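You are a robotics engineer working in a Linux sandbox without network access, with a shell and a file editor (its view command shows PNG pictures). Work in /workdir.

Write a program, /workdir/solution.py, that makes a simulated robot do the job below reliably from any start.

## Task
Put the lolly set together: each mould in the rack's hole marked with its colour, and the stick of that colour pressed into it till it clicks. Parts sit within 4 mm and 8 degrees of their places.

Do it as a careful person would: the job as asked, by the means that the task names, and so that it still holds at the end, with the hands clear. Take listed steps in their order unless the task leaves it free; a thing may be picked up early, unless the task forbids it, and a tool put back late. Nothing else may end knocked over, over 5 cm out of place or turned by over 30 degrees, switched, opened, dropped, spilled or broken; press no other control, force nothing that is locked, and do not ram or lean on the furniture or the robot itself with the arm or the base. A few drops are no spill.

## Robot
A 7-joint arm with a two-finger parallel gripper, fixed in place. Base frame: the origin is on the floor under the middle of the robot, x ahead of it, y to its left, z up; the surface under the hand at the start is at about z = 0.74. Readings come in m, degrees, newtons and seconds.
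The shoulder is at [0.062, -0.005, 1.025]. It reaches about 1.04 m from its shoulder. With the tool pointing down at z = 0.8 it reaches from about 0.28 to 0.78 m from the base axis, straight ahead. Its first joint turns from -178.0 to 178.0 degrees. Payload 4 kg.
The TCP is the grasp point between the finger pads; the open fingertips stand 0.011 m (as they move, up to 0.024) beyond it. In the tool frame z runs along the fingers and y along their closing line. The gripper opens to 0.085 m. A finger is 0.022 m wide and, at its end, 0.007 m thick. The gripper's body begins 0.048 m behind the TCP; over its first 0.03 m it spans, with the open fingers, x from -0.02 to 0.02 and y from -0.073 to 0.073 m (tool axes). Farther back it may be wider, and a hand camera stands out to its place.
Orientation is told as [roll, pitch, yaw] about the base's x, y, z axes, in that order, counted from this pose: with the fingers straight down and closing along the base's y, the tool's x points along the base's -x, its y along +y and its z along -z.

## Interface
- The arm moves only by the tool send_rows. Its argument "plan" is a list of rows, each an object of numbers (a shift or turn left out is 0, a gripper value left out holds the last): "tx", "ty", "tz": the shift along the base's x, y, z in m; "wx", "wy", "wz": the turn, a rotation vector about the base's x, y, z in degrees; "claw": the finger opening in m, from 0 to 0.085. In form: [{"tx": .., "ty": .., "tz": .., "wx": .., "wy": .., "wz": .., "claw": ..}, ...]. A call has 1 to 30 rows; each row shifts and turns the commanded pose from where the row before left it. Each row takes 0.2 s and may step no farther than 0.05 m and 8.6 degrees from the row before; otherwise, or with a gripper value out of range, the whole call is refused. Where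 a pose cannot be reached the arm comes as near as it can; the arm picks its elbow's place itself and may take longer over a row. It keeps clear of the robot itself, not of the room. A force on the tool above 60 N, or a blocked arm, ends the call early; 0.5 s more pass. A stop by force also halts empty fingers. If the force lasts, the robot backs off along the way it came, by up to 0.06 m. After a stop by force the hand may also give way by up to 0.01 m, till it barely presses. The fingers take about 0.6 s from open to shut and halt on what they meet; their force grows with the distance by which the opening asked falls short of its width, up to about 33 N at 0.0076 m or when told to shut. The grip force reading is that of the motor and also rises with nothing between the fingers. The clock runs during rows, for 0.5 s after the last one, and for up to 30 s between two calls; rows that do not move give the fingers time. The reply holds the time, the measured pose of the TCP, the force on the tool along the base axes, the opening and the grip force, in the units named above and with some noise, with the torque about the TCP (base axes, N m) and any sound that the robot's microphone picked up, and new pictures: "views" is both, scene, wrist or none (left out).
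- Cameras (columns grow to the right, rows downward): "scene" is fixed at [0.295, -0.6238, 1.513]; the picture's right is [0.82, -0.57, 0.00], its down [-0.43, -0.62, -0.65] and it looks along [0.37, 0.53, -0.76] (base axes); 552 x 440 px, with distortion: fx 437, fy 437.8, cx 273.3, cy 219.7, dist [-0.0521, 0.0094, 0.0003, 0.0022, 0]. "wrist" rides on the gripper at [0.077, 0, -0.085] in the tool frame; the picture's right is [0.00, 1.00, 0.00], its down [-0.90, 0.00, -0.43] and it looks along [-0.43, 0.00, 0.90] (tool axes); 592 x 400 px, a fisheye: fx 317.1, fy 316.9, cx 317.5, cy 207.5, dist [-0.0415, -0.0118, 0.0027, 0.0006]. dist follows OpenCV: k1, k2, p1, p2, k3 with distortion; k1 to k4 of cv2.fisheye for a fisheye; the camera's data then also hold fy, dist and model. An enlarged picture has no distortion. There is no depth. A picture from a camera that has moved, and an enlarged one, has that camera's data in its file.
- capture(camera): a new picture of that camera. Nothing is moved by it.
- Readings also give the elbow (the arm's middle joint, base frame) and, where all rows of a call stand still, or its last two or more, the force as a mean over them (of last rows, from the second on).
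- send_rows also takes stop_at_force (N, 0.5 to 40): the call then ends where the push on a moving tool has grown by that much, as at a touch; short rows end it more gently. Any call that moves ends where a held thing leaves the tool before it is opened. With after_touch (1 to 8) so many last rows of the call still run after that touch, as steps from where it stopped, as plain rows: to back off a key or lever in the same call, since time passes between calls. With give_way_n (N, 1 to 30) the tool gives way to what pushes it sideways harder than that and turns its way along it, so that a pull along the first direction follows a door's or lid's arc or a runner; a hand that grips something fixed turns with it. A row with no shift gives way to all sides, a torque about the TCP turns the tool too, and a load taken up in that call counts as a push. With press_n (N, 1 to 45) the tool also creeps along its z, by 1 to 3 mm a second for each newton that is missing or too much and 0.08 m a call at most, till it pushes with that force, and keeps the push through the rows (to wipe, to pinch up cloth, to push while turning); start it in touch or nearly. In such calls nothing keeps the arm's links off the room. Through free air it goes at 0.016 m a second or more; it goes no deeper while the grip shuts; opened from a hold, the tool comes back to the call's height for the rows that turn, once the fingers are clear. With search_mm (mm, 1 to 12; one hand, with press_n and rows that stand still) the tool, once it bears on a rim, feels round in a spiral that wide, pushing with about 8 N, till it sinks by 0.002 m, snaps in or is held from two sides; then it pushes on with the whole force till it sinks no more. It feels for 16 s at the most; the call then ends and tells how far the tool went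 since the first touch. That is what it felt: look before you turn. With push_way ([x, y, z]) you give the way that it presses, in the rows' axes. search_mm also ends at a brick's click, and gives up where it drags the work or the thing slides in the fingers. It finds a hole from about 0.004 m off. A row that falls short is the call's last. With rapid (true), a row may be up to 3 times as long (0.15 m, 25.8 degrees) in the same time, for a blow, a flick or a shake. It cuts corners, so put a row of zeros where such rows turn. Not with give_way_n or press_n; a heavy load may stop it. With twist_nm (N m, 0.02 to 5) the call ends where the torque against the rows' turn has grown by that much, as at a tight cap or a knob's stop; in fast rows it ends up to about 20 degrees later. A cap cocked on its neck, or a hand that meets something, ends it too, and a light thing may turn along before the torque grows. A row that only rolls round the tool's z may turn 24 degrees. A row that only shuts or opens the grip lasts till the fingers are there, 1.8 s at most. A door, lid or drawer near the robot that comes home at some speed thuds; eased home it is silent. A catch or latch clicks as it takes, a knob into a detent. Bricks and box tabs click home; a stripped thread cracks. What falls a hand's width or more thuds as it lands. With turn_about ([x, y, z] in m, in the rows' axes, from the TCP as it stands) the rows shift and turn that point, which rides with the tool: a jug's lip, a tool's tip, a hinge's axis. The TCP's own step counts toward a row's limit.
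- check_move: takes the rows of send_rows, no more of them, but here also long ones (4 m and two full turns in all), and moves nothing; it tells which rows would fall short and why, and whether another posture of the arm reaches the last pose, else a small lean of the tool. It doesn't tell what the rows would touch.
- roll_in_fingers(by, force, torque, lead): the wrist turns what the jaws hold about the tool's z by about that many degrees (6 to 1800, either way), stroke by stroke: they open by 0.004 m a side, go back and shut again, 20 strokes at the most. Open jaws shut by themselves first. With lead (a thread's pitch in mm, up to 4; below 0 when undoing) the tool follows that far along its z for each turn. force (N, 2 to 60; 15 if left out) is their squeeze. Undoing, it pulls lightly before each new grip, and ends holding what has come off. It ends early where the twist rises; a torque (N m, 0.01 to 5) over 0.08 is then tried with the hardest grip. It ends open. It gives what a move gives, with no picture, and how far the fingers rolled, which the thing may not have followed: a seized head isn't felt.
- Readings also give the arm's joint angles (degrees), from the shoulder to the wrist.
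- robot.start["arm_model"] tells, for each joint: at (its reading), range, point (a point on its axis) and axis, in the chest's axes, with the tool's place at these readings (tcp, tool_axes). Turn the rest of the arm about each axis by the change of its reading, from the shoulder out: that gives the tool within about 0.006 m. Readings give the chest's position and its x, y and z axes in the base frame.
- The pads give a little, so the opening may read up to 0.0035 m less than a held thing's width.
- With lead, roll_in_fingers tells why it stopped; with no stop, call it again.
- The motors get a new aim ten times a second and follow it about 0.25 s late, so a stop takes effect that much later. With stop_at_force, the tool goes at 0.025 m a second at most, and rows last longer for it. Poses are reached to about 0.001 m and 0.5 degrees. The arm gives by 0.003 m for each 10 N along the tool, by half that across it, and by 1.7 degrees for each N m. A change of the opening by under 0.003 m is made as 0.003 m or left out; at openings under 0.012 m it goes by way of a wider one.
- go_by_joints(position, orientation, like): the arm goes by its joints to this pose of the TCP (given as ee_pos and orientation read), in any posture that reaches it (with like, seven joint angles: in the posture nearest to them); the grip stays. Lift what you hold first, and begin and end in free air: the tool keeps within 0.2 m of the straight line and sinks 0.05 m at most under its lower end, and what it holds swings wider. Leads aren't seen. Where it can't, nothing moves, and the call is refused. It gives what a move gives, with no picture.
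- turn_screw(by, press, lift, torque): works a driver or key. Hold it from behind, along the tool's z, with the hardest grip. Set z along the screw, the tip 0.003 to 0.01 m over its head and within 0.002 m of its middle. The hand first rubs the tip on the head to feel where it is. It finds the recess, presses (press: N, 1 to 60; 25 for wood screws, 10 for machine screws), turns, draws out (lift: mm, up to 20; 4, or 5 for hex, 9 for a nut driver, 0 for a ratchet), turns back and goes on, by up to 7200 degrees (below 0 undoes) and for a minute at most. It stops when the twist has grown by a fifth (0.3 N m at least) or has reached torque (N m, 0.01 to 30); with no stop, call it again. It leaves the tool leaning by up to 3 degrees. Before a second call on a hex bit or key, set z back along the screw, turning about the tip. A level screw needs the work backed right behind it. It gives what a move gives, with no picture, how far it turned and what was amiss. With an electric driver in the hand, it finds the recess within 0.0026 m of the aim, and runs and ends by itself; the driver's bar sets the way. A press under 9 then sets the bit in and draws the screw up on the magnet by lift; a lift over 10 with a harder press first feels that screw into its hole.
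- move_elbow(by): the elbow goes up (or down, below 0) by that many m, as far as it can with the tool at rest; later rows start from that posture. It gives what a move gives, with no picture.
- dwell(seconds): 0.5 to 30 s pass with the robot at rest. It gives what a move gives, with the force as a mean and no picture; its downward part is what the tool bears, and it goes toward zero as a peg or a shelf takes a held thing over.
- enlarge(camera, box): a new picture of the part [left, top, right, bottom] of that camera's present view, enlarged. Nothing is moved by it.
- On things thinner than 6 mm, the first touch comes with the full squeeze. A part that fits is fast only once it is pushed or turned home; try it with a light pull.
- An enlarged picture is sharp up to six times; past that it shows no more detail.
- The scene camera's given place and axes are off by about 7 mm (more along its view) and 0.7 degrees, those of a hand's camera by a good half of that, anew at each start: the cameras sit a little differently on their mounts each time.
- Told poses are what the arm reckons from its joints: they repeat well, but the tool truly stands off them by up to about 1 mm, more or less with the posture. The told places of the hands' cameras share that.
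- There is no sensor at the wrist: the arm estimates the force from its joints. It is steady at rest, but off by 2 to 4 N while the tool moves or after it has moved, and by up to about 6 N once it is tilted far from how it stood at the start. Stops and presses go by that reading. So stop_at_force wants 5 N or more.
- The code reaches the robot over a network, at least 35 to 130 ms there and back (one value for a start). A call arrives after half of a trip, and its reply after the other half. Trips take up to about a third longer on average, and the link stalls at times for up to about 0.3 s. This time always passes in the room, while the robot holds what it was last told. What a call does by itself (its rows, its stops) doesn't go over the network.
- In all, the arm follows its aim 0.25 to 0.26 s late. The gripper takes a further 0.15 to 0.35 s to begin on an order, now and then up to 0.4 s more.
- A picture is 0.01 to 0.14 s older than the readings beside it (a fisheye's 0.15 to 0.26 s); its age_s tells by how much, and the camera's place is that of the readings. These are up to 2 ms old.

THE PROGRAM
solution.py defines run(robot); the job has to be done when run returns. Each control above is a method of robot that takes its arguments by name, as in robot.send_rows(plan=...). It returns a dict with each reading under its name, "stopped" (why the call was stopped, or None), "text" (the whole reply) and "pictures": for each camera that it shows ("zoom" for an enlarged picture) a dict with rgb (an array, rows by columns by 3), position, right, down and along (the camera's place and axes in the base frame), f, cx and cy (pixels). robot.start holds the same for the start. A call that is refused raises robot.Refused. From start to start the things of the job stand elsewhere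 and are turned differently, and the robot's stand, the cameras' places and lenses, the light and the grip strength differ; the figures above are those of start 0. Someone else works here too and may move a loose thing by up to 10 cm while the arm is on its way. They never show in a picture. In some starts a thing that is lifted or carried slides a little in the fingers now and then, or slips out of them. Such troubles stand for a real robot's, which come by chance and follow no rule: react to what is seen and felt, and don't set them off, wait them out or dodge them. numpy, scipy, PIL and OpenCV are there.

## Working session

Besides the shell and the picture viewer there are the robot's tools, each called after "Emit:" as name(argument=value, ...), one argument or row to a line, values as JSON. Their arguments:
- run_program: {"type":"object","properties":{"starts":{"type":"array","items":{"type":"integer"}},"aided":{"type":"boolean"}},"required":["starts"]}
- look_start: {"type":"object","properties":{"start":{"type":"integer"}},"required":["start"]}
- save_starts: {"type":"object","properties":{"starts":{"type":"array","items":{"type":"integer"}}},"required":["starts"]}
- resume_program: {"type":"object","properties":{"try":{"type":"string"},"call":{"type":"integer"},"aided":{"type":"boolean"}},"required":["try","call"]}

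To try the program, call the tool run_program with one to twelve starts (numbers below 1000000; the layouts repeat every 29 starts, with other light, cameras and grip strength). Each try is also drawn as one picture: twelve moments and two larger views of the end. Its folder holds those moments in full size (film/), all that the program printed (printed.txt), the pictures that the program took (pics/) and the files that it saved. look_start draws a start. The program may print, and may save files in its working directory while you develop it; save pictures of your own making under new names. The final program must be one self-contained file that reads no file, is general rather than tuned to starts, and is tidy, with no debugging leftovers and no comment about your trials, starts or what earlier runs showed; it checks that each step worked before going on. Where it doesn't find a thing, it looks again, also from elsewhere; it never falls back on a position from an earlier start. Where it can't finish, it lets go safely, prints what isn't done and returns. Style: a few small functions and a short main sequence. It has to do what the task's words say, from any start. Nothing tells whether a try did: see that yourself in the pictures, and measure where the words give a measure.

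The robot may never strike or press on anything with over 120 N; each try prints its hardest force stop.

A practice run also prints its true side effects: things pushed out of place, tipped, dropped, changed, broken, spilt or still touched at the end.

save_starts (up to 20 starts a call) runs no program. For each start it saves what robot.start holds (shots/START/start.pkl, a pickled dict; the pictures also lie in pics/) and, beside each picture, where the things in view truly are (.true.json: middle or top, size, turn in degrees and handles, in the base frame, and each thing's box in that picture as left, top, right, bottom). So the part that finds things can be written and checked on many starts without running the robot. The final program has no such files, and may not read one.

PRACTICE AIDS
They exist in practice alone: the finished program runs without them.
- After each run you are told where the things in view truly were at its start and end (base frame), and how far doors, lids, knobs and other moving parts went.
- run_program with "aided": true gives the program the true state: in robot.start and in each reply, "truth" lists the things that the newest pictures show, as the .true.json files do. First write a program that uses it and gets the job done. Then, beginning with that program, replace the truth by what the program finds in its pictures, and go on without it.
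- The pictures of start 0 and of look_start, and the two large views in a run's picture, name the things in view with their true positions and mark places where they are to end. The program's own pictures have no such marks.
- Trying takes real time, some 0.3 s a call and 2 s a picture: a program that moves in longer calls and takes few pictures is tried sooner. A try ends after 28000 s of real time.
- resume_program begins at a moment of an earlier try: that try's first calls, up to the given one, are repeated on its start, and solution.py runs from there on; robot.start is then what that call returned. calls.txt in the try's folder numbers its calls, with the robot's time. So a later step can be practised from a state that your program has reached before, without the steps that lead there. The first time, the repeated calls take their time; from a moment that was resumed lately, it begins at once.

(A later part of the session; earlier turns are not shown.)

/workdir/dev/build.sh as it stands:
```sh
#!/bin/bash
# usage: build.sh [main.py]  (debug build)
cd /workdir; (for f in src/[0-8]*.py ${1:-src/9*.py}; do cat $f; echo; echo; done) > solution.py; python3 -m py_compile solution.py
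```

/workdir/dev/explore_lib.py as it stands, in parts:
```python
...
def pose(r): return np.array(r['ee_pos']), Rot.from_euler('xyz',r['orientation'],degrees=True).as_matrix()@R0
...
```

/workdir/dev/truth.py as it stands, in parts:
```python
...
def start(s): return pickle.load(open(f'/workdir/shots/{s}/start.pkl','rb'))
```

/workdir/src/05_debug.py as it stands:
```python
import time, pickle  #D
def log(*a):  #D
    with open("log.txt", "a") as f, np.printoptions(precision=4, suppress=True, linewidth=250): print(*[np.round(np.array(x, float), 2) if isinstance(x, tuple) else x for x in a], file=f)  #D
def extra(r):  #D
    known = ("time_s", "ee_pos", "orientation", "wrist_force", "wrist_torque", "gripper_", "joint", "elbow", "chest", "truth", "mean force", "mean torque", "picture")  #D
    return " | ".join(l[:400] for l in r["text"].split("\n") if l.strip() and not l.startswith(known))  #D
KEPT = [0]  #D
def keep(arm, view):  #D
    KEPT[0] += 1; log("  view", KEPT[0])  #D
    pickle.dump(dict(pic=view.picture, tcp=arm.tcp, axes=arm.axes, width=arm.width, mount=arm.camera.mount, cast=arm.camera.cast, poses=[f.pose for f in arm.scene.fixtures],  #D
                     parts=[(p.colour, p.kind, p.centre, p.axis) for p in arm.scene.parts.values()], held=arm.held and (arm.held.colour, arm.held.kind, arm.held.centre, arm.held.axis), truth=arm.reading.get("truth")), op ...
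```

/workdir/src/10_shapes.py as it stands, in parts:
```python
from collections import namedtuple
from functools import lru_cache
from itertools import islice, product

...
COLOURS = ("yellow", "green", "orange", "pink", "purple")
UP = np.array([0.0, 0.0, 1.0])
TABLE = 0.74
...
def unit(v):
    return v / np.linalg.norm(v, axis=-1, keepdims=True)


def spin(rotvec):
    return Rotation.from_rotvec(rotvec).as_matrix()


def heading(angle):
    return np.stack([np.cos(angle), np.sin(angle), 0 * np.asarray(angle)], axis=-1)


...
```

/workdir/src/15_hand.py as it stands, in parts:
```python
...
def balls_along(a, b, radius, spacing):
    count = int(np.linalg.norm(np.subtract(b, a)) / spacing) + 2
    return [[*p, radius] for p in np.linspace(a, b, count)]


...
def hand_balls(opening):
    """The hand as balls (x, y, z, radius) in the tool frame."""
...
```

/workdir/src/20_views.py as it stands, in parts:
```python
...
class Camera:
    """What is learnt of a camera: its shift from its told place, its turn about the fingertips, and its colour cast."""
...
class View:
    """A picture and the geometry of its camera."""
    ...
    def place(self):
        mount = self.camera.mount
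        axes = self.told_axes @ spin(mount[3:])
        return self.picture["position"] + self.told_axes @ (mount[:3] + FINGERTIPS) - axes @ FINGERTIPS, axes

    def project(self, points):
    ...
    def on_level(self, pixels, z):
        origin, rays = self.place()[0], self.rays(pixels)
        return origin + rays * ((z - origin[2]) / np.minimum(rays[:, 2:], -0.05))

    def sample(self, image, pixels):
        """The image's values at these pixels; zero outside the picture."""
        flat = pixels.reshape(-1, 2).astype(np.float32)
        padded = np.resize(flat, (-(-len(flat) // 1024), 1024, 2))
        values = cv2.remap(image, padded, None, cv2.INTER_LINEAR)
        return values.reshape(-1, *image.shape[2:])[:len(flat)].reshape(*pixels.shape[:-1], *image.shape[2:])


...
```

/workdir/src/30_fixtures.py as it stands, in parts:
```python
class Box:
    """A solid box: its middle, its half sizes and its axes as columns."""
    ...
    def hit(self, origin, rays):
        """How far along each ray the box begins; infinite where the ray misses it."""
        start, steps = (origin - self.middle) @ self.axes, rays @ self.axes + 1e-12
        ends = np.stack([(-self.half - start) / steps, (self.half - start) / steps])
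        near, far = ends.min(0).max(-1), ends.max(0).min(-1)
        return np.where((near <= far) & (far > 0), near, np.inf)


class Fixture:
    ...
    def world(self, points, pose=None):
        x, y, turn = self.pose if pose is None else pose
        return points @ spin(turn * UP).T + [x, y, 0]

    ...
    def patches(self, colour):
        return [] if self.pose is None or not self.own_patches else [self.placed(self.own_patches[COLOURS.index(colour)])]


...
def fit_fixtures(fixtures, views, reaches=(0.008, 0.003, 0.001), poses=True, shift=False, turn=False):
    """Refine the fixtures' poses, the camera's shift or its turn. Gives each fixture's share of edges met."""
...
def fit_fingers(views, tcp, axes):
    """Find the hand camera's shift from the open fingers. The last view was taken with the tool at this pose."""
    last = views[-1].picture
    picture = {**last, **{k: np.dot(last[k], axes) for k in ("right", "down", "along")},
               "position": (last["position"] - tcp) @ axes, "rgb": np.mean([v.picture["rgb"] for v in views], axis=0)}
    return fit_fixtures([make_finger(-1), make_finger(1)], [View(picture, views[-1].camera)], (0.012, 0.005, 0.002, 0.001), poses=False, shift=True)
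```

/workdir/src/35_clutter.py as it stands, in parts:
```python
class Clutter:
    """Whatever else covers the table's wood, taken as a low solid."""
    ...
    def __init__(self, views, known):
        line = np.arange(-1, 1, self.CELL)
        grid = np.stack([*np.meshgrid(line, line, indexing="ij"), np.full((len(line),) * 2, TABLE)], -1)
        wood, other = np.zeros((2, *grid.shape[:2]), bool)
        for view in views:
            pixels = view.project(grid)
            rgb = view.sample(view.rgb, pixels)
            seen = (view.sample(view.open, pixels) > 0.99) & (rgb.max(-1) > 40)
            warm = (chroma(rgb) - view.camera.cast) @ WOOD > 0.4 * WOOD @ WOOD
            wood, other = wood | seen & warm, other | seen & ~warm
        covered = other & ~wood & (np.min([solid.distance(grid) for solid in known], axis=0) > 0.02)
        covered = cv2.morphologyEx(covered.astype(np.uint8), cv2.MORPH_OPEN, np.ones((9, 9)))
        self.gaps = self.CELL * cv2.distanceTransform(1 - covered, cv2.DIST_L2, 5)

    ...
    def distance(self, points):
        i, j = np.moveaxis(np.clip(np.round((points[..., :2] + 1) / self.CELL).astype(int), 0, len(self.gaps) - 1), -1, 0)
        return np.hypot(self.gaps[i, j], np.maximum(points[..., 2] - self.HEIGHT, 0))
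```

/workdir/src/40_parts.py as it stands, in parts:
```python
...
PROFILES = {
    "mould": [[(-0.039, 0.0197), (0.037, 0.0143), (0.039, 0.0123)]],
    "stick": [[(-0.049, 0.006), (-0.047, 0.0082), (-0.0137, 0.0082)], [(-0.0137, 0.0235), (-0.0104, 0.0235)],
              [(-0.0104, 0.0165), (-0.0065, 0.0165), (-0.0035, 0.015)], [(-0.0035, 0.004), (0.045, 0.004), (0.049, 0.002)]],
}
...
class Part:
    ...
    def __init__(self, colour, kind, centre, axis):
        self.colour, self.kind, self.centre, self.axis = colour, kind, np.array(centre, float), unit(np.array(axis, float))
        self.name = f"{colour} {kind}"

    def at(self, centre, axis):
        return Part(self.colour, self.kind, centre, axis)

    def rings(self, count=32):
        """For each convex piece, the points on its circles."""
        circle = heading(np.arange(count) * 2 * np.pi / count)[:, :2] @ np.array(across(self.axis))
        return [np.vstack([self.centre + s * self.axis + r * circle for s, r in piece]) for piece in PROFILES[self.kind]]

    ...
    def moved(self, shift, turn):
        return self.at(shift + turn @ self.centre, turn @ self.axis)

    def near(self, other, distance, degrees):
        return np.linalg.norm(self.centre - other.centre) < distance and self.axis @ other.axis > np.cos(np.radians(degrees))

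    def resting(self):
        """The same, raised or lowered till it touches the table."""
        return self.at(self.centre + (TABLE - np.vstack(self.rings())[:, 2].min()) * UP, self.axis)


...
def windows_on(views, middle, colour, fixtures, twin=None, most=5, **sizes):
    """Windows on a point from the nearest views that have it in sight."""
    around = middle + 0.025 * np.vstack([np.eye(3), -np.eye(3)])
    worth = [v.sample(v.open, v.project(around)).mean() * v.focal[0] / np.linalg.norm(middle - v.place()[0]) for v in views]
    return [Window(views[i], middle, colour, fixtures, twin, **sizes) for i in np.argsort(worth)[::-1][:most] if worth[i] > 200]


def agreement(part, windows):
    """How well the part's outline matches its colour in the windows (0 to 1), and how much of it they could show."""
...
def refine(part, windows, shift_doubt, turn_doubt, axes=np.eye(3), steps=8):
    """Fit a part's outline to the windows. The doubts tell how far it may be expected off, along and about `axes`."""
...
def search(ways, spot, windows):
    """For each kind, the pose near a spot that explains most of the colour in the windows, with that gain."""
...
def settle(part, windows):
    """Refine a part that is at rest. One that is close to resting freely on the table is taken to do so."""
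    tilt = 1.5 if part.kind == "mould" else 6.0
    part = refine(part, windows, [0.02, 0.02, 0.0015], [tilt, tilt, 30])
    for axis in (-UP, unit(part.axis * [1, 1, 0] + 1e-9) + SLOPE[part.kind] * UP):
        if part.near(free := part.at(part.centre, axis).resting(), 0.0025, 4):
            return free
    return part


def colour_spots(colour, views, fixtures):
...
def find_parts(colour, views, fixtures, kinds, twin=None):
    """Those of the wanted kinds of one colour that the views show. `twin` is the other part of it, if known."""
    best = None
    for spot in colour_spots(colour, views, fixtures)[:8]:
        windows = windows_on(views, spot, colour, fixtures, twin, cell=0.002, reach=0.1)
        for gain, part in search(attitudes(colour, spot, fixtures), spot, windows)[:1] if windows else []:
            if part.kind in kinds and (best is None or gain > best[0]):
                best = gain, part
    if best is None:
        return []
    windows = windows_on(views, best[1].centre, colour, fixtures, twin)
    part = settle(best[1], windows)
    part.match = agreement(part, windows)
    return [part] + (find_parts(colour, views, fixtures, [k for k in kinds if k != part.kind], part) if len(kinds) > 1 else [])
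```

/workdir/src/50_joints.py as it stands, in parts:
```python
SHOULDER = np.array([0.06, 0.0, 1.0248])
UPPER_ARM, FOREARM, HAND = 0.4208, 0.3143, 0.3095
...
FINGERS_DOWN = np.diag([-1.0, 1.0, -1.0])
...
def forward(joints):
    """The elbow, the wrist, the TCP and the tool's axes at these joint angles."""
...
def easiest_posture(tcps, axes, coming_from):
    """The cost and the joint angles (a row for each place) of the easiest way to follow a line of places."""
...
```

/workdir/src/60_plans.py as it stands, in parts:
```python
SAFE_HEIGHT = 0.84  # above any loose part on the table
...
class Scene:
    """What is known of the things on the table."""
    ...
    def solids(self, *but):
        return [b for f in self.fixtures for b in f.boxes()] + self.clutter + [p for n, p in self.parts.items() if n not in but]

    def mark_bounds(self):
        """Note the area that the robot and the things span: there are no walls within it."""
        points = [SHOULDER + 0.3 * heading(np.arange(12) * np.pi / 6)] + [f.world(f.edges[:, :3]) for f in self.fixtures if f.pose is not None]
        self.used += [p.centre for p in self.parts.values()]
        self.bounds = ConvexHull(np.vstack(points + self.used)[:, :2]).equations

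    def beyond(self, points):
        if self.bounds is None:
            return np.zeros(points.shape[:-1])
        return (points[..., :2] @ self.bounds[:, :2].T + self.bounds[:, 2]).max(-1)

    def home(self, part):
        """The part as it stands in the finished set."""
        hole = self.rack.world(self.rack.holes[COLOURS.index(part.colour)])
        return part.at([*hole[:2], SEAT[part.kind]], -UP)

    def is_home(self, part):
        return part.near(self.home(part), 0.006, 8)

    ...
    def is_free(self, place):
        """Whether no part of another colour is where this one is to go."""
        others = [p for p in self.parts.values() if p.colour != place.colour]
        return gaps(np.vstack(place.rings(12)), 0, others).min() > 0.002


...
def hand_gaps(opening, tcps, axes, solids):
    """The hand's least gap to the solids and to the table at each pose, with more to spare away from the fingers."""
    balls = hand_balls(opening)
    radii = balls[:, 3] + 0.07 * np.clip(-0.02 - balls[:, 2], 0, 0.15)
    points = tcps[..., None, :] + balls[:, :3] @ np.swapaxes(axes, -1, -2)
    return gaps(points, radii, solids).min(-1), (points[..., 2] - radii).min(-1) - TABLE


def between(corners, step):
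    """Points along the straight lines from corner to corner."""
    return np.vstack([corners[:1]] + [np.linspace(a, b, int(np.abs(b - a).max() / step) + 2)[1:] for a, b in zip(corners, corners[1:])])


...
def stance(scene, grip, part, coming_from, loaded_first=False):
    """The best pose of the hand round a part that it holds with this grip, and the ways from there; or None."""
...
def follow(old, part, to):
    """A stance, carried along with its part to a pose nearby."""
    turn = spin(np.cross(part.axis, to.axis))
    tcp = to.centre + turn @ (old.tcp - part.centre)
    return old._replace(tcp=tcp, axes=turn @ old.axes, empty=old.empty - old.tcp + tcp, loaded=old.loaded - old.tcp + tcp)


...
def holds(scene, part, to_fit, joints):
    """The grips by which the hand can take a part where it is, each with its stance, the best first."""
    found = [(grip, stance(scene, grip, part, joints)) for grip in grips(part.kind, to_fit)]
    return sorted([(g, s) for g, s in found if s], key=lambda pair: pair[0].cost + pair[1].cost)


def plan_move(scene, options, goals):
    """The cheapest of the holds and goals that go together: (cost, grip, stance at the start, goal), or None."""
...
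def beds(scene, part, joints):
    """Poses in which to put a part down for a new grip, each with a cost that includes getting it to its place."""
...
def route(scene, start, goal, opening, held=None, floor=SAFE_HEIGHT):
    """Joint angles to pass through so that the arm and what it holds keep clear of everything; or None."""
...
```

View /workdir/dev/a.png

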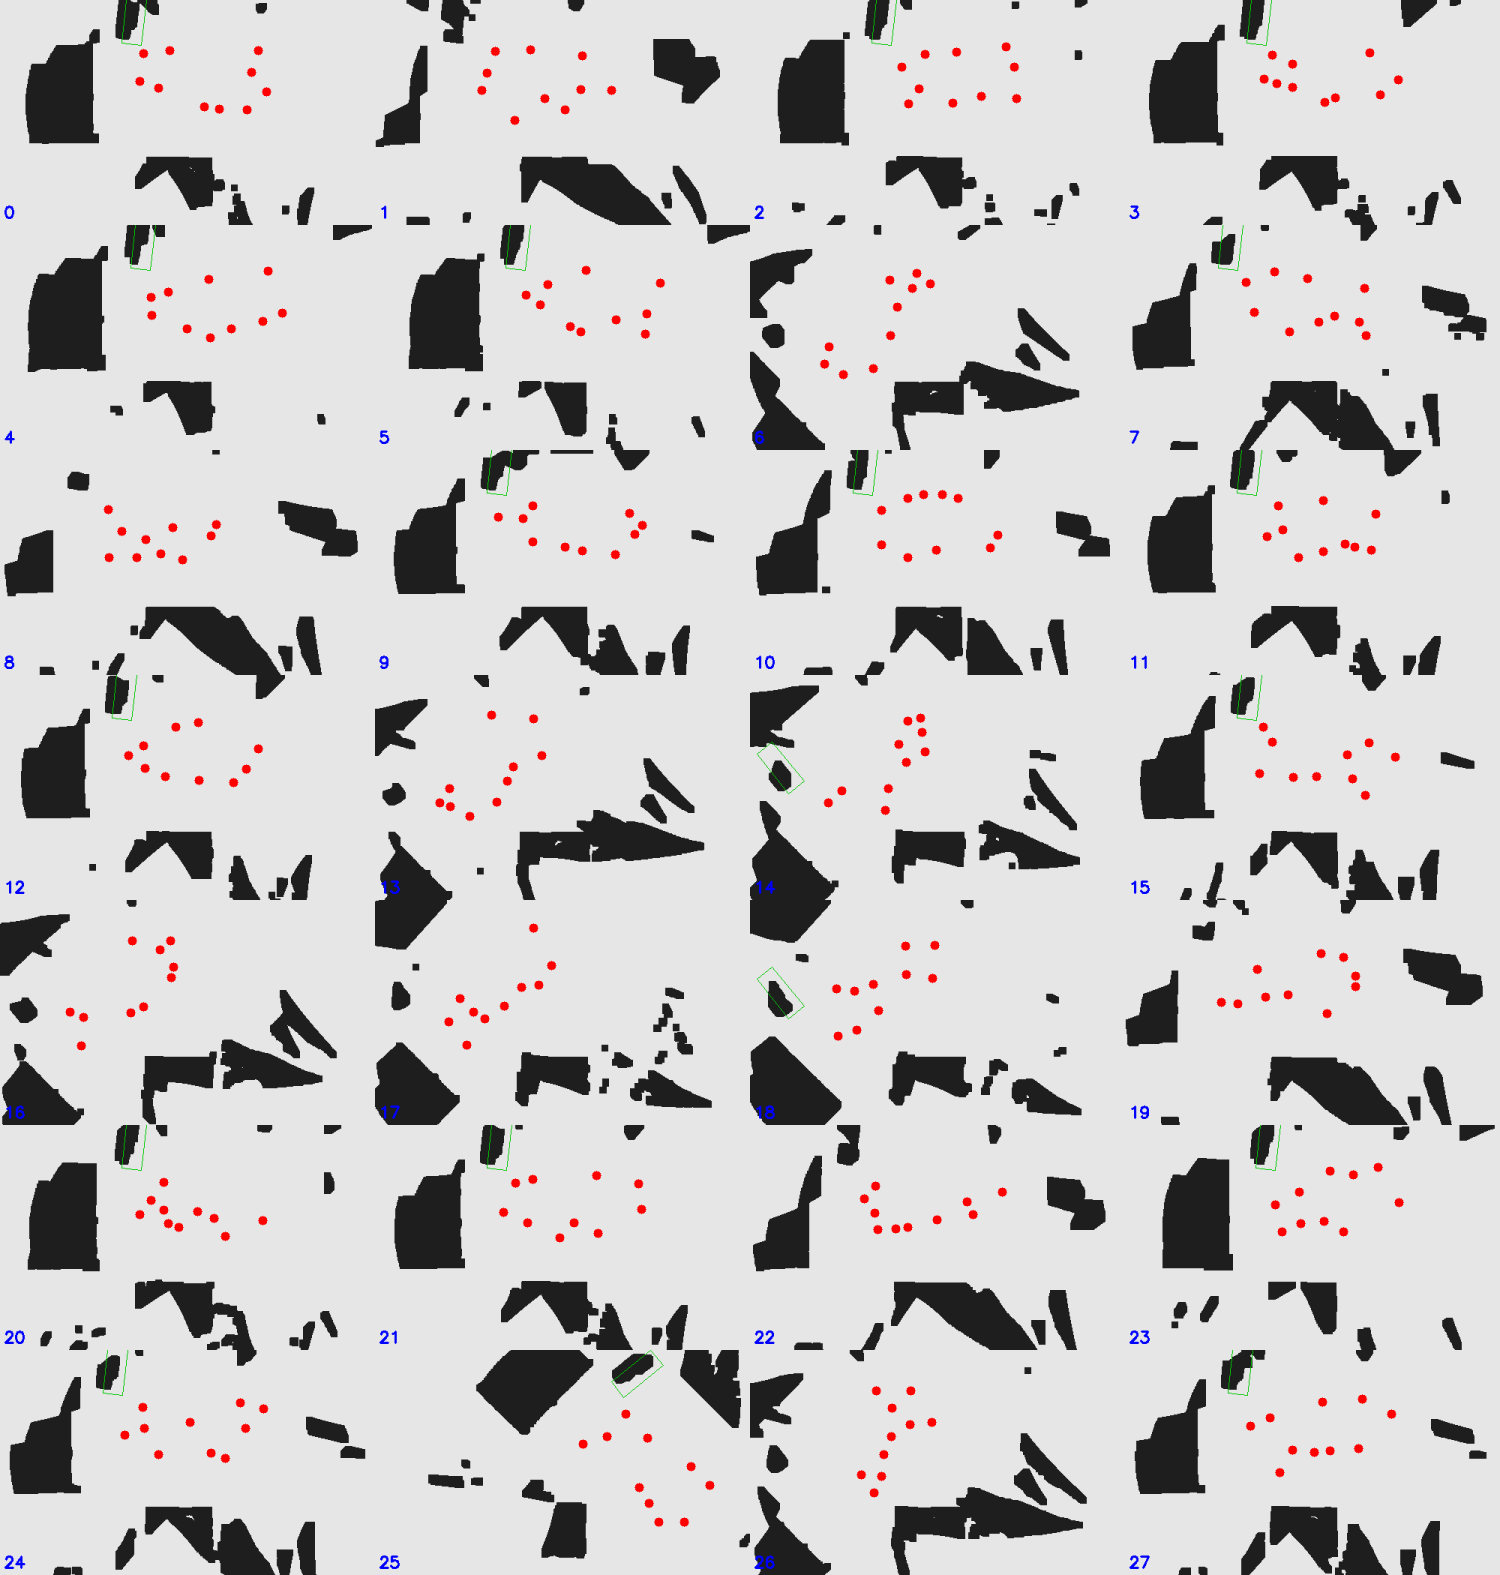

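```bash
cd /workdir; sed -i 's/np.full((len(line),) \* 2, TABLE)\], -1)/np.full((len(line),) * 2, self.HEIGHT - 0.008)], -1)/' src/35_clutter.py
cat > src/70_arm.py <<'EOF'
CAMERA = np.array([0.077, 0.0, -0.085])  # in the tool's axes
OPEN = 0.085


class Setback(Exception):
    """A step did not go as planned, so what is known of the table is in doubt."""


class Arm:
    """The robot's moves and pictures. `grip` tells what the hand holds and how."""

    def __init__(self, robot, scene):
        self.robot, self.scene, self.camera = robot, scene, Camera(robot.start["pictures"]["wrist"])
        self.grip, self.opening, self.clicks = None, OPEN, 0
        self.note(robot.start)

    def held(self):
        return self.grip and self.grip.part.moved(self.tcp, self.axes)

    def note(self, reading):
        self.reading, self.tcp, self.joints = reading, np.array(reading["ee_pos"]), np.array(reading["joint angles"])
        self.axes = Rotation.from_euler("xyz", reading["orientation"], degrees=True).as_matrix() @ FINGERS_DOWN
        self.width = reading["gripper_width"]
        self.clicks += bool(re.search(r"heard:.*(snap|click)", reading["text"]))
        log("   >", reading["time_s"], self.tcp, reading["orientation"], "F", reading["wrist_force"], "w", self.width, reading["gripper_force"], self.joints.round(0), extra(reading))  #D
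        if self.grip and self.width < 0.35 * self.grip.width:
            name, self.grip = self.grip.part.name, None
            raise Setback(f"the {name} slipped out of the fingers")
        return reading["stopped"]

    def send(self, rows, **options):
        log("  rows", len(rows), options)  #D
        try:
            return self.note(self.robot.send_rows(plan=rows, **options))
        except self.robot.Refused as refusal:
            raise Setback(f"a move was refused: {refusal}")

    def claw(self, opening):
        if opening != self.opening:
            self.opening = opening
            self.send([{"claw": opening}])

    def glide(self, corners, axes=None, step=0.02, **options):
        """Go in straight lines through these places. Gives why it stopped early, if it did."""
        shifts = np.diff(between(np.array([self.tcp, *corners]), step), axis=0)
        turn = Rotation.from_matrix((self.axes if axes is None else axes) @ self.axes.T).as_rotvec(degrees=True)
        split = int(np.linalg.norm(turn) / len(shifts) / 6) + 1
        rows = [dict(zip(("tx", "ty", "tz", "wx", "wy", "wz"), map(float, np.r_[shift, turn / len(shifts)] / split)))
                for shift in shifts for _ in range(split)]
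        for first in range(0, len(rows), 30):
            if stopped := self.send(rows[first:first + 30], **options):
                return stopped
        return None

    def rise(self):
        """Lift the hand and what it holds straight up above the loose parts."""
        lowest = TABLE + hand_gaps(round(self.width, 3), self.tcp, self.axes, [])[1]
        if self.grip:
            lowest = min(lowest, np.vstack(self.held().rings())[:, 2].min())
        if lowest < SAFE_HEIGHT - 0.003:
            self.glide([self.tcp + (SAFE_HEIGHT - lowest) * UP], step=0.005, stop_at_force=15)

    def travel(self, goal, floor=SAFE_HEIGHT):
        """Go by the joints to a posture, round everything in the way."""
        stops = route(self.scene, self.joints, goal, round(self.width, 3), self.grip and self.grip.part, floor)
        if stops is None:
            raise Setback("there is no free way for the arm")
        for joints in stops:
            _, _, tcp, axes = forward(joints)
            orientation = Rotation.from_matrix(axes @ FINGERS_DOWN).as_euler("xyz", degrees=True)
            log("  go", joints.round(0))  #D
            try:
                stopped = self.note(self.robot.go_by_joints(position=tcp.tolist(), orientation=orientation.tolist(), like=joints.tolist()))
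            except self.robot.Refused as refusal:
                stopped = str(refusal)
            if stopped:
                raise Setback(f"the arm stopped on its way: {stopped}")

    def view(self, hide_held=False):
        """A picture from the hand at rest."""
        self.send([{"tz": 0.0}], views="wrist")
        balls = hand_balls(round(self.width, 3))
        if hide_held and self.grip:
            ends = [self.grip.part.centre + s * self.grip.part.axis for s in (-0.035, 0.035)]
            balls = np.vstack([balls, balls_along(*ends, 0.03, 0.015)])
        view = View(self.reading["pictures"]["wrist"], self.camera, np.c_[self.tcp + balls[:, :3] @ self.axes.T, balls[:, 3]])
        keep(self, view)  #D
        return view

    def look(self, target, lean, distance, turn=0, floor=0.9):
        """A list of one view of a place, at about `lean` degrees from straight down and `turn` degrees from outward.
        It is empty where the arm can't get there."""
        level = spin(np.radians(turn) * UP) @ unit((target - SHOULDER) * [1, 1, 0])
        for more, farther in product((0, 8, -8, 16, -16, 25, -25, 35), (0, 0.05, 0.12)):
            sight, ahead = (np.sin(a) * level - np.cos(a) * UP for a in np.radians([lean + more, lean + more + 12]))
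            side = np.cross(UP, -level)
            axes = np.column_stack([np.cross(side, ahead), side, ahead])
            tcp = target - (distance + farther) * sight - axes @ CAMERA
            cost, joints = easiest_posture([tcp], axes, self.joints)
            gap, height = hand_gaps(OPEN, tcp, axes, self.scene.solids())
            height -= 0.05 * bool(self.grip)
            if cost < 3 and gap > 0.025 and TABLE + height > floor + 0.01 and self.scene.beyond(tcp - HAND * ahead) < 0.08:
                self.travel(joints[0], floor)
                return [self.view(hide_held=True)]
        return []
EOF
cat > src/80_survey.py <<'EOF'
def table_bearing(picture):
    """The direction in which the coloured things lie, by the scene camera."""
    view = View(picture, Camera(picture))
    spots = view.on_level(np.argwhere(sum(view.masks.values()) > 0.5)[:, ::-1], 0.78) - SHOULDER
    spots = spots[np.abs(np.hypot(spots[:, 0], spots[:, 1]) - 0.6) < 0.3]
    return np.median(np.arctan2(spots[:, 1], spots[:, 0])) if len(spots) else 0.0


def fan(arm, bearing, offsets, reach, lean, distance, floor=0.9):
    """Views of the table at some distance from the shoulder, in directions so many degrees off a bearing."""
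    order = 1 if np.arctan2(*(arm.tcp - SHOULDER)[1::-1]) < bearing else -1
    targets = [(SHOULDER + reach * heading(bearing + order * np.radians(d))) * [1, 1, 0] + 0.77 * UP for d in offsets]
    return [view for target in targets for view in arm.look(target, lean, distance, floor=floor)]


def locate(fixture, views, finder, least, turn=False):
    """Confirm a fixture's pose, or else find it anew. Tells whether at least that share of its edges was met."""
    old, mount = fixture.pose, views[0].camera.mount
    for anew in (False, True):
        fixture.pose = finder(fixture, views)[0] if anew else old
        if fixture.pose is not None:
            share = fit_fixtures([fixture], views, turn=turn)[0]
            log("locate", anew, fixture.pose, share)  #D
            if share > least:
                return True
            views[0].camera.mount = mount
    fixture.pose = old
    return False


def survey_fixtures(arm, scene):
    """Look over the table, and find the rack, the leaflet and the drainer. Gives the views."""
    first = scene.bounds is None
    bearing = table_bearing(arm.robot.start["pictures"]["scene"]) if first else np.arctan2(*(scene.rack.pose - SHOULDER)[1::-1])
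    high = 1.03 if first else 0.9
    views = fan(arm, bearing, (-33, 0, 33), 0.52, 12, 0.46, high)
    if first:
        shares = fit_fingers(views, arm.tcp, arm.axes)
        log("fingers", shares, arm.camera.mount)  #D
    if not locate(scene.rack, views, find_by_marks, 0.4, turn=first):
        views += fan(arm, bearing, (-70, -35, 0, 35, 70), 0.62, 25, 0.46, high)
        if not locate(scene.rack, views, find_by_marks, 0.3, turn=first):
            raise Setback("the rack is not to be seen")
    out = scene.rack.pose[:2] - SHOULDER[:2]
    bearing, reach = np.arctan2(out[1], out[0]), np.linalg.norm(out)
    for offsets in ([0], [-25, 25]) if scene.leaflet.pose is None else ():
        views += fan(arm, bearing, offsets, reach + 0.16, 33, 0.52, high)
        if locate(scene.leaflet, views, find_by_marks, 0.25):
            break
    for lean in (-6, 20):
        views += fan(arm, bearing, (-30, 0, 30), reach - 0.02, lean, 0.36)
        if locate(scene.drainer, views, partial(find_by_edges, middle=scene.rack.pose[:2] - 0.1 * unit(out)), 0.45):
            break
    shares = fit_fixtures([f for f in scene.fixtures if f.pose is not None], views, turn=first)
    log("fixtures", shares, [f.pose for f in scene.fixtures], arm.camera.mount)  #D
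    return views


def find_colour(colour, kinds, expected, views, fixtures):
    """The parts of one colour: where they are expected, if the views bear that out, or else wherever they are."""
    found = []
    for part in expected:
        windows = windows_on(views, part.centre, colour, fixtures, next((p for p in expected if p is not part), None))
        if windows and (seen := settle(part, windows)).match > 0.75 and seen.shown > 0.5:
            found.append(seen)
    missing = [kind for kind in kinds if kind not in [p.kind for p in found]]
    return found + (find_parts(colour, views, fixtures, missing, *found) if missing else [])


def more_views(arm, scene, unsure):
    """Batches of views: of the parts that were poorly seen, under the drainer, and all over the table."""
    bearing = np.arctan2(*(scene.rack.pose - SHOULDER)[1::-1])
    for turn in (0, 70, -70):
        yield [view for part in unsure() for view in arm.look(part.centre, 35, 0.27, turn, SAFE_HEIGHT + 0.03)]
    if scene.drainer.pose is not None:
        yield [view for hole in scene.drainer.world(scene.drainer.holes[1::2]) for view in arm.look(hole - 0.04 * UP, 45, 0.27, 0, SAFE_HEIGHT + 0.03)]
    for offsets, reach, lean in (((-50, 0, 50), 0.3, -15), ((-35, 0, 35), 0.75, 20), ((-100, -65, 65, 100), 0.5, 12)):
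        yield fan(arm, bearing, offsets, reach, lean, 0.42)


def survey(arm, scene):
    """Find everything afresh."""
    seated = {name for name, part in scene.parts.items() if scene.is_home(part)}
    views = survey_fixtures(arm, scene)
    expected = [scene.home(part) if name in seated else part for name, part in scene.parts.items()]
    wanted = {(colour, kind) for colour in COLOURS for kind in PROFILES}
    wanted -= {(arm.grip.part.colour, arm.grip.part.kind)} if arm.grip else set()
    found = {}

    def unsure():
        return [part for part in found.values() if part.match < 0.75 or part.shown < 0.8]

    for batch in chain([views], more_views(arm, scene, unsure)):
        views = views if batch is views else views + batch
        for colour in sorted({c for c, _ in wanted - set(found)} | {p.colour for p in unsure()}) if batch else ():
            kinds = [kind for kind in PROFILES if (colour, kind) in wanted]
            for part in find_colour(colour, kinds, [p for p in expected if p.colour == colour], views, scene.fixtures):
                log("found", part.name, part.centre, part.axis, (part.match, part.shown))  #D
                found[colour, part.kind] = part
        scene.parts = {part.name: part for part in found.values() if part.match > 0.45}
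        scene.mark_bounds()
        if len(found) == len(wanted) and not unsure():
            break
    scene.clutter = [Clutter(views, scene.solids())] if not scene.clutter else scene.clutter
EOF
cat > src/90_job.py <<'EOF'
Move = namedtuple("Move", "cost grip stance goal")


def check_surroundings(arm, scene, view):
    """A Setback if the view shows colour near the hand where no part is known to be."""
    origin, parts = view.place()[0], [*scene.parts.values(), *filter(None, [arm.held()])]
    for colour in COLOURS:
        pixels = np.argwhere(view.masks[colour] * view.open > 0.6)[::4, ::-1]
        if len(pixels):
            rays, spots = view.rays(pixels), view.on_level(pixels, 0.775)
            stray = np.linalg.norm((spots - arm.tcp)[:, :2], axis=1) < 0.2
            for patch in (p for f in scene.fixtures for p in f.patches(colour)):
                stray &= np.isinf(Box(patch.middle, patch.half + 0.005, patch.axes).hit(origin, rays))
            for part in (p for p in parts if p.colour == colour):
                depths = np.linalg.norm(part.centre - origin) + np.arange(-0.05, 0.051, 0.004)
                stray &= part.distance(origin + depths[:, None, None] * rays).min(0) > 0.008
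            area = 4 * np.sum((np.linalg.norm(spots[stray] - origin, axis=1) / view.focal[0]) ** 2)
            if area > 0.00002: log("stray", colour, area * 1e6)  #D
            if area > 0.0003 * scene.doubt:
                scene.doubt *= 1.5
                raise Setback(f"a {colour} part is not where it was")


def check_fixtures(scene, view):
    """Refit the rack and the drainer where the view shows enough of them; a Setback if one of them has gone."""
    for fixture in (f for f in (scene.rack, scene.drainer) if f.pose is not None):
        old, points = fixture.pose, fixture.world(fixture.edges[:, :3])
        shown = view.sample(view.open, view.project(points)) * (np.linalg.norm(points - view.place()[0], axis=1) < 0.4)
        if shown.mean() > 0.3:
            share = fit_fixtures([fixture], [view], (0.004, 0.001))[0]
            log("fixture", "rack" if fixture is scene.rack else "drainer", (shown.mean(), share), (fixture.pose - old) * [1000, 1000, 57])  #D
            if share < 0.4:
                fixture.pose = old
            if share < 0.2 / scene.doubt:
                scene.doubt *= 1.5
                raise Setback("the rack or the drainer is not where it was")


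def sight(arm, scene, part, view):
    """Update a part's pose from a view; a Setback if the view should show it and does not."""
    twin = arm.held() if arm.grip else scene.twin(part)
    windows = windows_on([view], part.centre, part.colour, scene.fixtures, twin)
    seen = settle(part, windows)
    log("sight", part.name, (seen.centre - part.centre) * 1000, seen.centre, seen.axis, (seen.match, seen.shown))  #D
    if seen.shown < 0.2:
        return part
    if seen.match < 0.75:
        seen = max([seen] + find_parts(part.colour, [view], scene.fixtures, [part.kind], twin), key=lambda p: p.match * (p.shown > 0.2))
        log("searched", seen.centre, seen.axis, (seen.match, seen.shown))  #D
    if seen.match < 0.65:
        raise Setback(f"the {part.name} is not where it was")
    scene.parts[part.name] = seen
    return seen


def sight_in_hand(arm, scene, view):
    """Update how the held part lies in the fingers, where it may have slid and swung."""
    part = arm.held()
    windows = windows_on([view], part.centre, part.colour, scene.fixtures, scene.twin(part))
    pads, best = arm.tcp + 0.015 * arm.axes[:, 2], (0, part)
    for swing in np.radians([0, -20, 20, -45, 45]) if windows else ():
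        turn = spin(swing * arm.axes[:, 1])
        seen = refine(part.moved(pads - turn @ pads, turn), windows, [0.005, 0.0007, 0.005], [2, 12, 2], arm.axes)
        match, shown = agreement(seen, windows)
        best = max(best, (match - 0.1 * abs(swing), seen), key=lambda pair: pair[0])
        if best[0] > 0.8:
            break
    old = arm.grip.part  #D
    arm.grip = arm.grip._replace(part=best[1].moved(-arm.tcp @ arm.axes, arm.axes.T))
    log("inhand", old.centre * 1000, arm.grip.part.centre * 1000, old.axis, arm.grip.part.axis, (best[0], agreement(best[1], windows)[1]), "world", best[1].centre, best[1].axis)  #D


def reach_for(arm, scene, grip, hold, part):
    """Bring the open fingers round a part, looking on the way. Gives the stance, or None if the part has shifted."""
    arm.claw(grip.opening)
    arm.travel(hold.joints[0])
    planned = part
    for closer in (False, True):
        if closer and arm.glide([*hold.empty[1:2], hold.tcp + 0.04 * unit(hold.empty[1] - hold.tcp)][:1 + (np.linalg.norm(hold.empty[1] - hold.tcp) > 0.05)], hold.axes):
            raise Setback(f"the hand was stopped on its way to the {part.name}")
        view = arm.view()
        check_fixtures(scene, view)
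        seen = sight(arm, scene, part, view)
        check_surroundings(arm, scene, view)
        if not seen.near(planned, 0.007, 10):
            arm.glide(hold.empty[1:]) if closer else None
            return None
        hold, part = follow(hold, part, seen), seen
    arm.glide([hold.tcp], hold.axes, 0.005, stop_at_force=10)
    if np.linalg.norm(arm.tcp - hold.tcp) > 0.003:
        arm.glide(hold.empty[1:])
        raise Setback(f"the fingers met something at the {part.name}")
    return hold


def take(arm, scene, move):
    """Grip a part and lift it. A stick that stands loose in its mould is pressed home first."""
    part = scene.parts[move.goal.name]
    hold = reach_for(arm, scene, move.grip, move.stance, part)
    if hold is None:
        return
    arm.claw(0.0)
    if not 0.5 * move.grip.width < arm.width < move.grip.width + 0.005:
        let_go(arm, move.grip, hold)
        raise Setback(f"the fingers did not get the {part.name}")
    arm.grip = move.grip._replace(part=part.at(move.grip.part.centre, move.grip.part.axis))
    del scene.parts[part.name]
    if part.kind == "stick" and part.near(scene.home(part), 0.012, 15) and can_fit(scene, part) and press_home(arm, scene):
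        scene.parts[part.name] = scene.home(part)
        let_go(arm, move.grip, hold)
    elif arm.glide(hold.loaded[1:], hold.axes, 0.005, stop_at_force=15):
        arm.glide([hold.tcp], step=0.005, stop_at_force=8)
        let_go(arm, move.grip, hold)
        raise Setback(f"the {part.name} did not come free")


def let_go(arm, grip, hold):
    arm.grip = None
    arm.claw(grip.opening)
    arm.glide(hold.empty[1:] + arm.tcp - hold.tcp)


def press_home(arm, scene):
    """Press the held stick down into its mould. Tells whether it clicked."""
    clicks = arm.clicks
    for force in (30, 40):
        arm.send([{"tz": 0.0}] * 10, press_n=force, push_way=[0, 0, -1], search_mm=4)
        if arm.clicks > clicks:
            scene.clicked.add(arm.grip.part.colour)
            return True
    return False


def can_fit(scene, part):
    """Whether a part's place is ready for it."""
    twin = scene.twin(part)
    return scene.is_free(scene.home(part)) and (part.kind == "mould" or bool(twin and scene.is_home(twin)))


def hover(arm, put):
    """Go to a little above and beside the top of the way down, from where the place is in sight."""
    for rise, aside in ((0.035, 0.06), (0.035, -0.06), (0.035, 0), (0, 0)):
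        cost, joints = easiest_posture([put.loaded[-1] + rise * UP + aside * put.axes[:, 1], *put.loaded[::-1]], put.axes, put.joints[0])
        if cost < put.cost + 1 and np.abs(joints[1] - put.joints[0]).max() < 25:
            return arm.travel(joints[0])
    return arm.travel(put.joints[0])


def put_down(arm, scene, fit):
    """Bring the held part to its place if `fit` and if the grip allows, or else put it down for a new grip."""
    part = arm.held()
    goal = scene.home(part)
    put = fit and can_fit(scene, part) and stance(scene, arm.grip, goal, arm.joints, True)
    if not (fit := bool(put)):
        options = [(cost + s.cost, s, bed) for cost, bed in beds(scene, part, arm.joints) if (s := stance(scene, arm.grip, bed, arm.joints, True))]
        if not options:
            raise Setback(f"there is no room to put the {part.name} down")
        _, put, goal = min(options, key=lambda option: option[0])
    log("PUT", part.name, fit, goal.centre, goal.axis, put.cost, put.axes[:, 2])  #D
    hover(arm, put)
    view = arm.view()
    sight_in_hand(arm, scene, view)
    check_fixtures(scene, view)
    if fit:
        goal = scene.home(part)
        if part.kind == "stick":
            mould = sight(arm, scene, scene.twin(part), view)
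            if not scene.is_home(mould):
                raise Setback(f"the {mould.name} is not in its place")
            goal = goal.at([*(mould.centre - 0.039 * mould.axis)[:2], goal.centre[2]], -UP)
    check_surroundings(arm, scene, view)
    arriving = arm.grip.part.moved(put.tcp, put.axes)
    if not arriving.near(goal, 0.01, 10):
        return False
    put = follow(put, arriving, goal)
    lower(arm, scene, put, goal, fit)
    return True


def lower(arm, scene, put, goal, fit):
    """Lower the held part to its goal by touch, press a stick home, let go and look at the result."""
    clicks, grip = arm.clicks, arm.grip
    arm.glide([put.loaded[-1] + max(arm.tcp[2] - put.loaded[-1, 2], 0) * UP], put.axes)
    arm.glide([*put.loaded[:0:-1], put.tcp + 0.02 * UP][1 - len(put.loaded) // 3:] if False else [*put.loaded[:0:-1], put.tcp + 0.008 * UP], put.axes, 0.005, stop_at_force=8) \
        or arm.glide([put.tcp - 0.004 * UP], put.axes, 0.0015, stop_at_force=7)
    short = np.linalg.norm(arm.tcp - put.tcp)
    log("lowered", (arm.tcp - put.tcp) * 1000)  #D
    if short > (0.006 if fit and goal.kind == "mould" else 0.014):
        arm.glide(put.loaded[1:])
        raise Setback(f"the {goal.name} met something on its way down")
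    if fit and goal.kind == "stick":
        if arm.clicks > clicks:
            scene.clicked.add(goal.colour)
        else:
            press_home(arm, scene)
    scene.parts[goal.name] = goal
    let_go(arm, grip, put)
    sight(arm, scene, goal, arm.view())


def left_to_do(scene):
    names = [f"{colour} {kind}" for kind in PROFILES for colour in COLOURS]
    done = [name for name, part in scene.parts.items() if scene.is_home(part) and (part.kind == "mould" or part.colour in scene.clicked)]
    return [name for name in names if name not in done]


def next_move(arm, scene, tries):
    """The next part to take and how: moulds before sticks, and straight to its place where that is easy."""
    parts = [scene.parts[name] for name in left_to_do(scene) if name in scene.parts and tries[name] < 8]
    parts = sorted((p for p in parts if p.colour not in scene.clicked), key=lambda p: np.linalg.norm(p.centre - arm.tcp) + 0.1 * tries[p.name])
    for group in ([p for p in parts if p.kind == "mould" or not scene.is_free(p) or in_the_way(scene, p)], [p for p in parts if p.kind == "stick" and can_fit(scene, p)]):
        best = None
        for fit, easy, enough in ((True, 6, 9), (False, 11, np.inf)):
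            for part in (p for p in group if can_fit(scene, p) or not fit):
                move = plan_move(scene, holds(scene, part, fit, arm.joints), [(0, scene.home(part))] if fit else beds(scene, part, arm.joints))
                if move:
                    move = Move(move[0] + (0 if fit else tries[part.name]), *move[1:]), fit
                    best = move if best is None or move[0].cost < best[0].cost else best
                    if move[0].cost < easy:
                        return move
            if best and best[0].cost < enough:
                return best
    return None


def in_the_way(scene, part):
    return any(part.distance(np.vstack(scene.home(p).rings(12))).min() < 0.002 for p in scene.parts.values() if p.colour != part.colour)


def run(robot):
    scene = Scene()
    arm = Arm(robot, scene)
    tries, known, fresh, fit, puts = Counter(), False, False, False, 0
    for _ in range(120):
        try:
            if not known:
                arm.rise()
                if not arm.grip:
                    arm.claw(OPEN)
                survey(arm, scene)
                known = fresh = True
            if arm.grip:
                puts += 1
                put_down(arm, scene, fit and puts < 4)
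            elif plan := next_move(arm, scene, tries):
                (move, fit), fresh, puts = plan, False, 0
                tries[move.goal.name] += 1
                log("TAKE", move.goal.name, fit, move.cost, move.grip.part.centre, move.grip.part.axis, move.grip.width, move.grip.opening, move.stance.axes[:, 2], len(move.stance.loaded))  #D
                take(arm, scene, move)
            elif fresh:
                break
            else:
                known = False
        except Setback as setback:
            log("SETBACK", setback)  #D
            print(f"Looking again, as {setback}.")
            known = False
    print("Not done: " + ", ".join(left_to_do(scene)) if left_to_do(scene) else "The lolly set is put together.")
EOF
python3 - <<'EOF'
s=open('src/90_job.py').read()
s=s.replace('''[*put.loaded[:0:-1], put.tcp + 0.02 * UP][1 - len(put.loaded) // 3:] if False else ''','')
open('src/90_job.py','w').write(s)
s=open('src/10_shapes.py').read()
s=s.replace('from collections import namedtuple\nfrom functools import lru_cache\nfrom itertools import islice, product','import re\nfrom collections import Counter, namedtuple\nfrom functools import lru_cache, partial\nfrom itertools import chain, islice, product')
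open('src/10_shapes.py','w').write(s)
s=open('src/40_parts.py').read()
s=s.replace('''        if part.near(free := part.at(part.centre, axis).resting(), 0.0025, 4):
            return free
    return part
''','''        if part.near(free := part.at(part.centre, axis).resting(), 0.0025, 4):
            part = free
    part.match, part.shown = agreement(part, windows)
    return part
''').replace('''    part.match = agreement(part, windows)
    return [part]''','''    return [part]''')
open('src/40_parts.py','w').write(s)
s=open('src/05_debug.py').read()
s=s.replace("held=arm.held and (arm.held.colour, arm.held.kind, arm.held.centre, arm.held.axis)","held=arm.grip and (arm.grip.part.colour, arm.grip.part.kind, arm.grip.part.centre, arm.grip.part.axis)")
s=s.replace('log("  view", KEPT[0])','log("  view", KEPT[0], "cpu", round(time.process_time()))')
open('src/05_debug.py','w').write(s)
EOF
grep -n "match" dev/t3.py | head; dev/build.sh; echo built
```

```text
22:            e=(p.centre-t['centre'])*1e3; ti=np.degrees(np.arccos(-p.axis[2]))-t['tilt']; E.append(np.r_[e,ti,p.match,p.kind=='stick'])
23:            if np.abs(e).max()>2.5 or abs(ti)>4 or p.match[0]<0.7: out.append(f'{p.name} {e.round(1)} {ti:.0f} ({t["tilt"]}) {np.round(p.match,2)}')
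built
```

```bash
cd /workdir; sed -i 's/ or not scene.is_free(p) or in_the_way/ or in_the_way/' src/90_job.py; dev/build.sh
```

```text
(no output)
```

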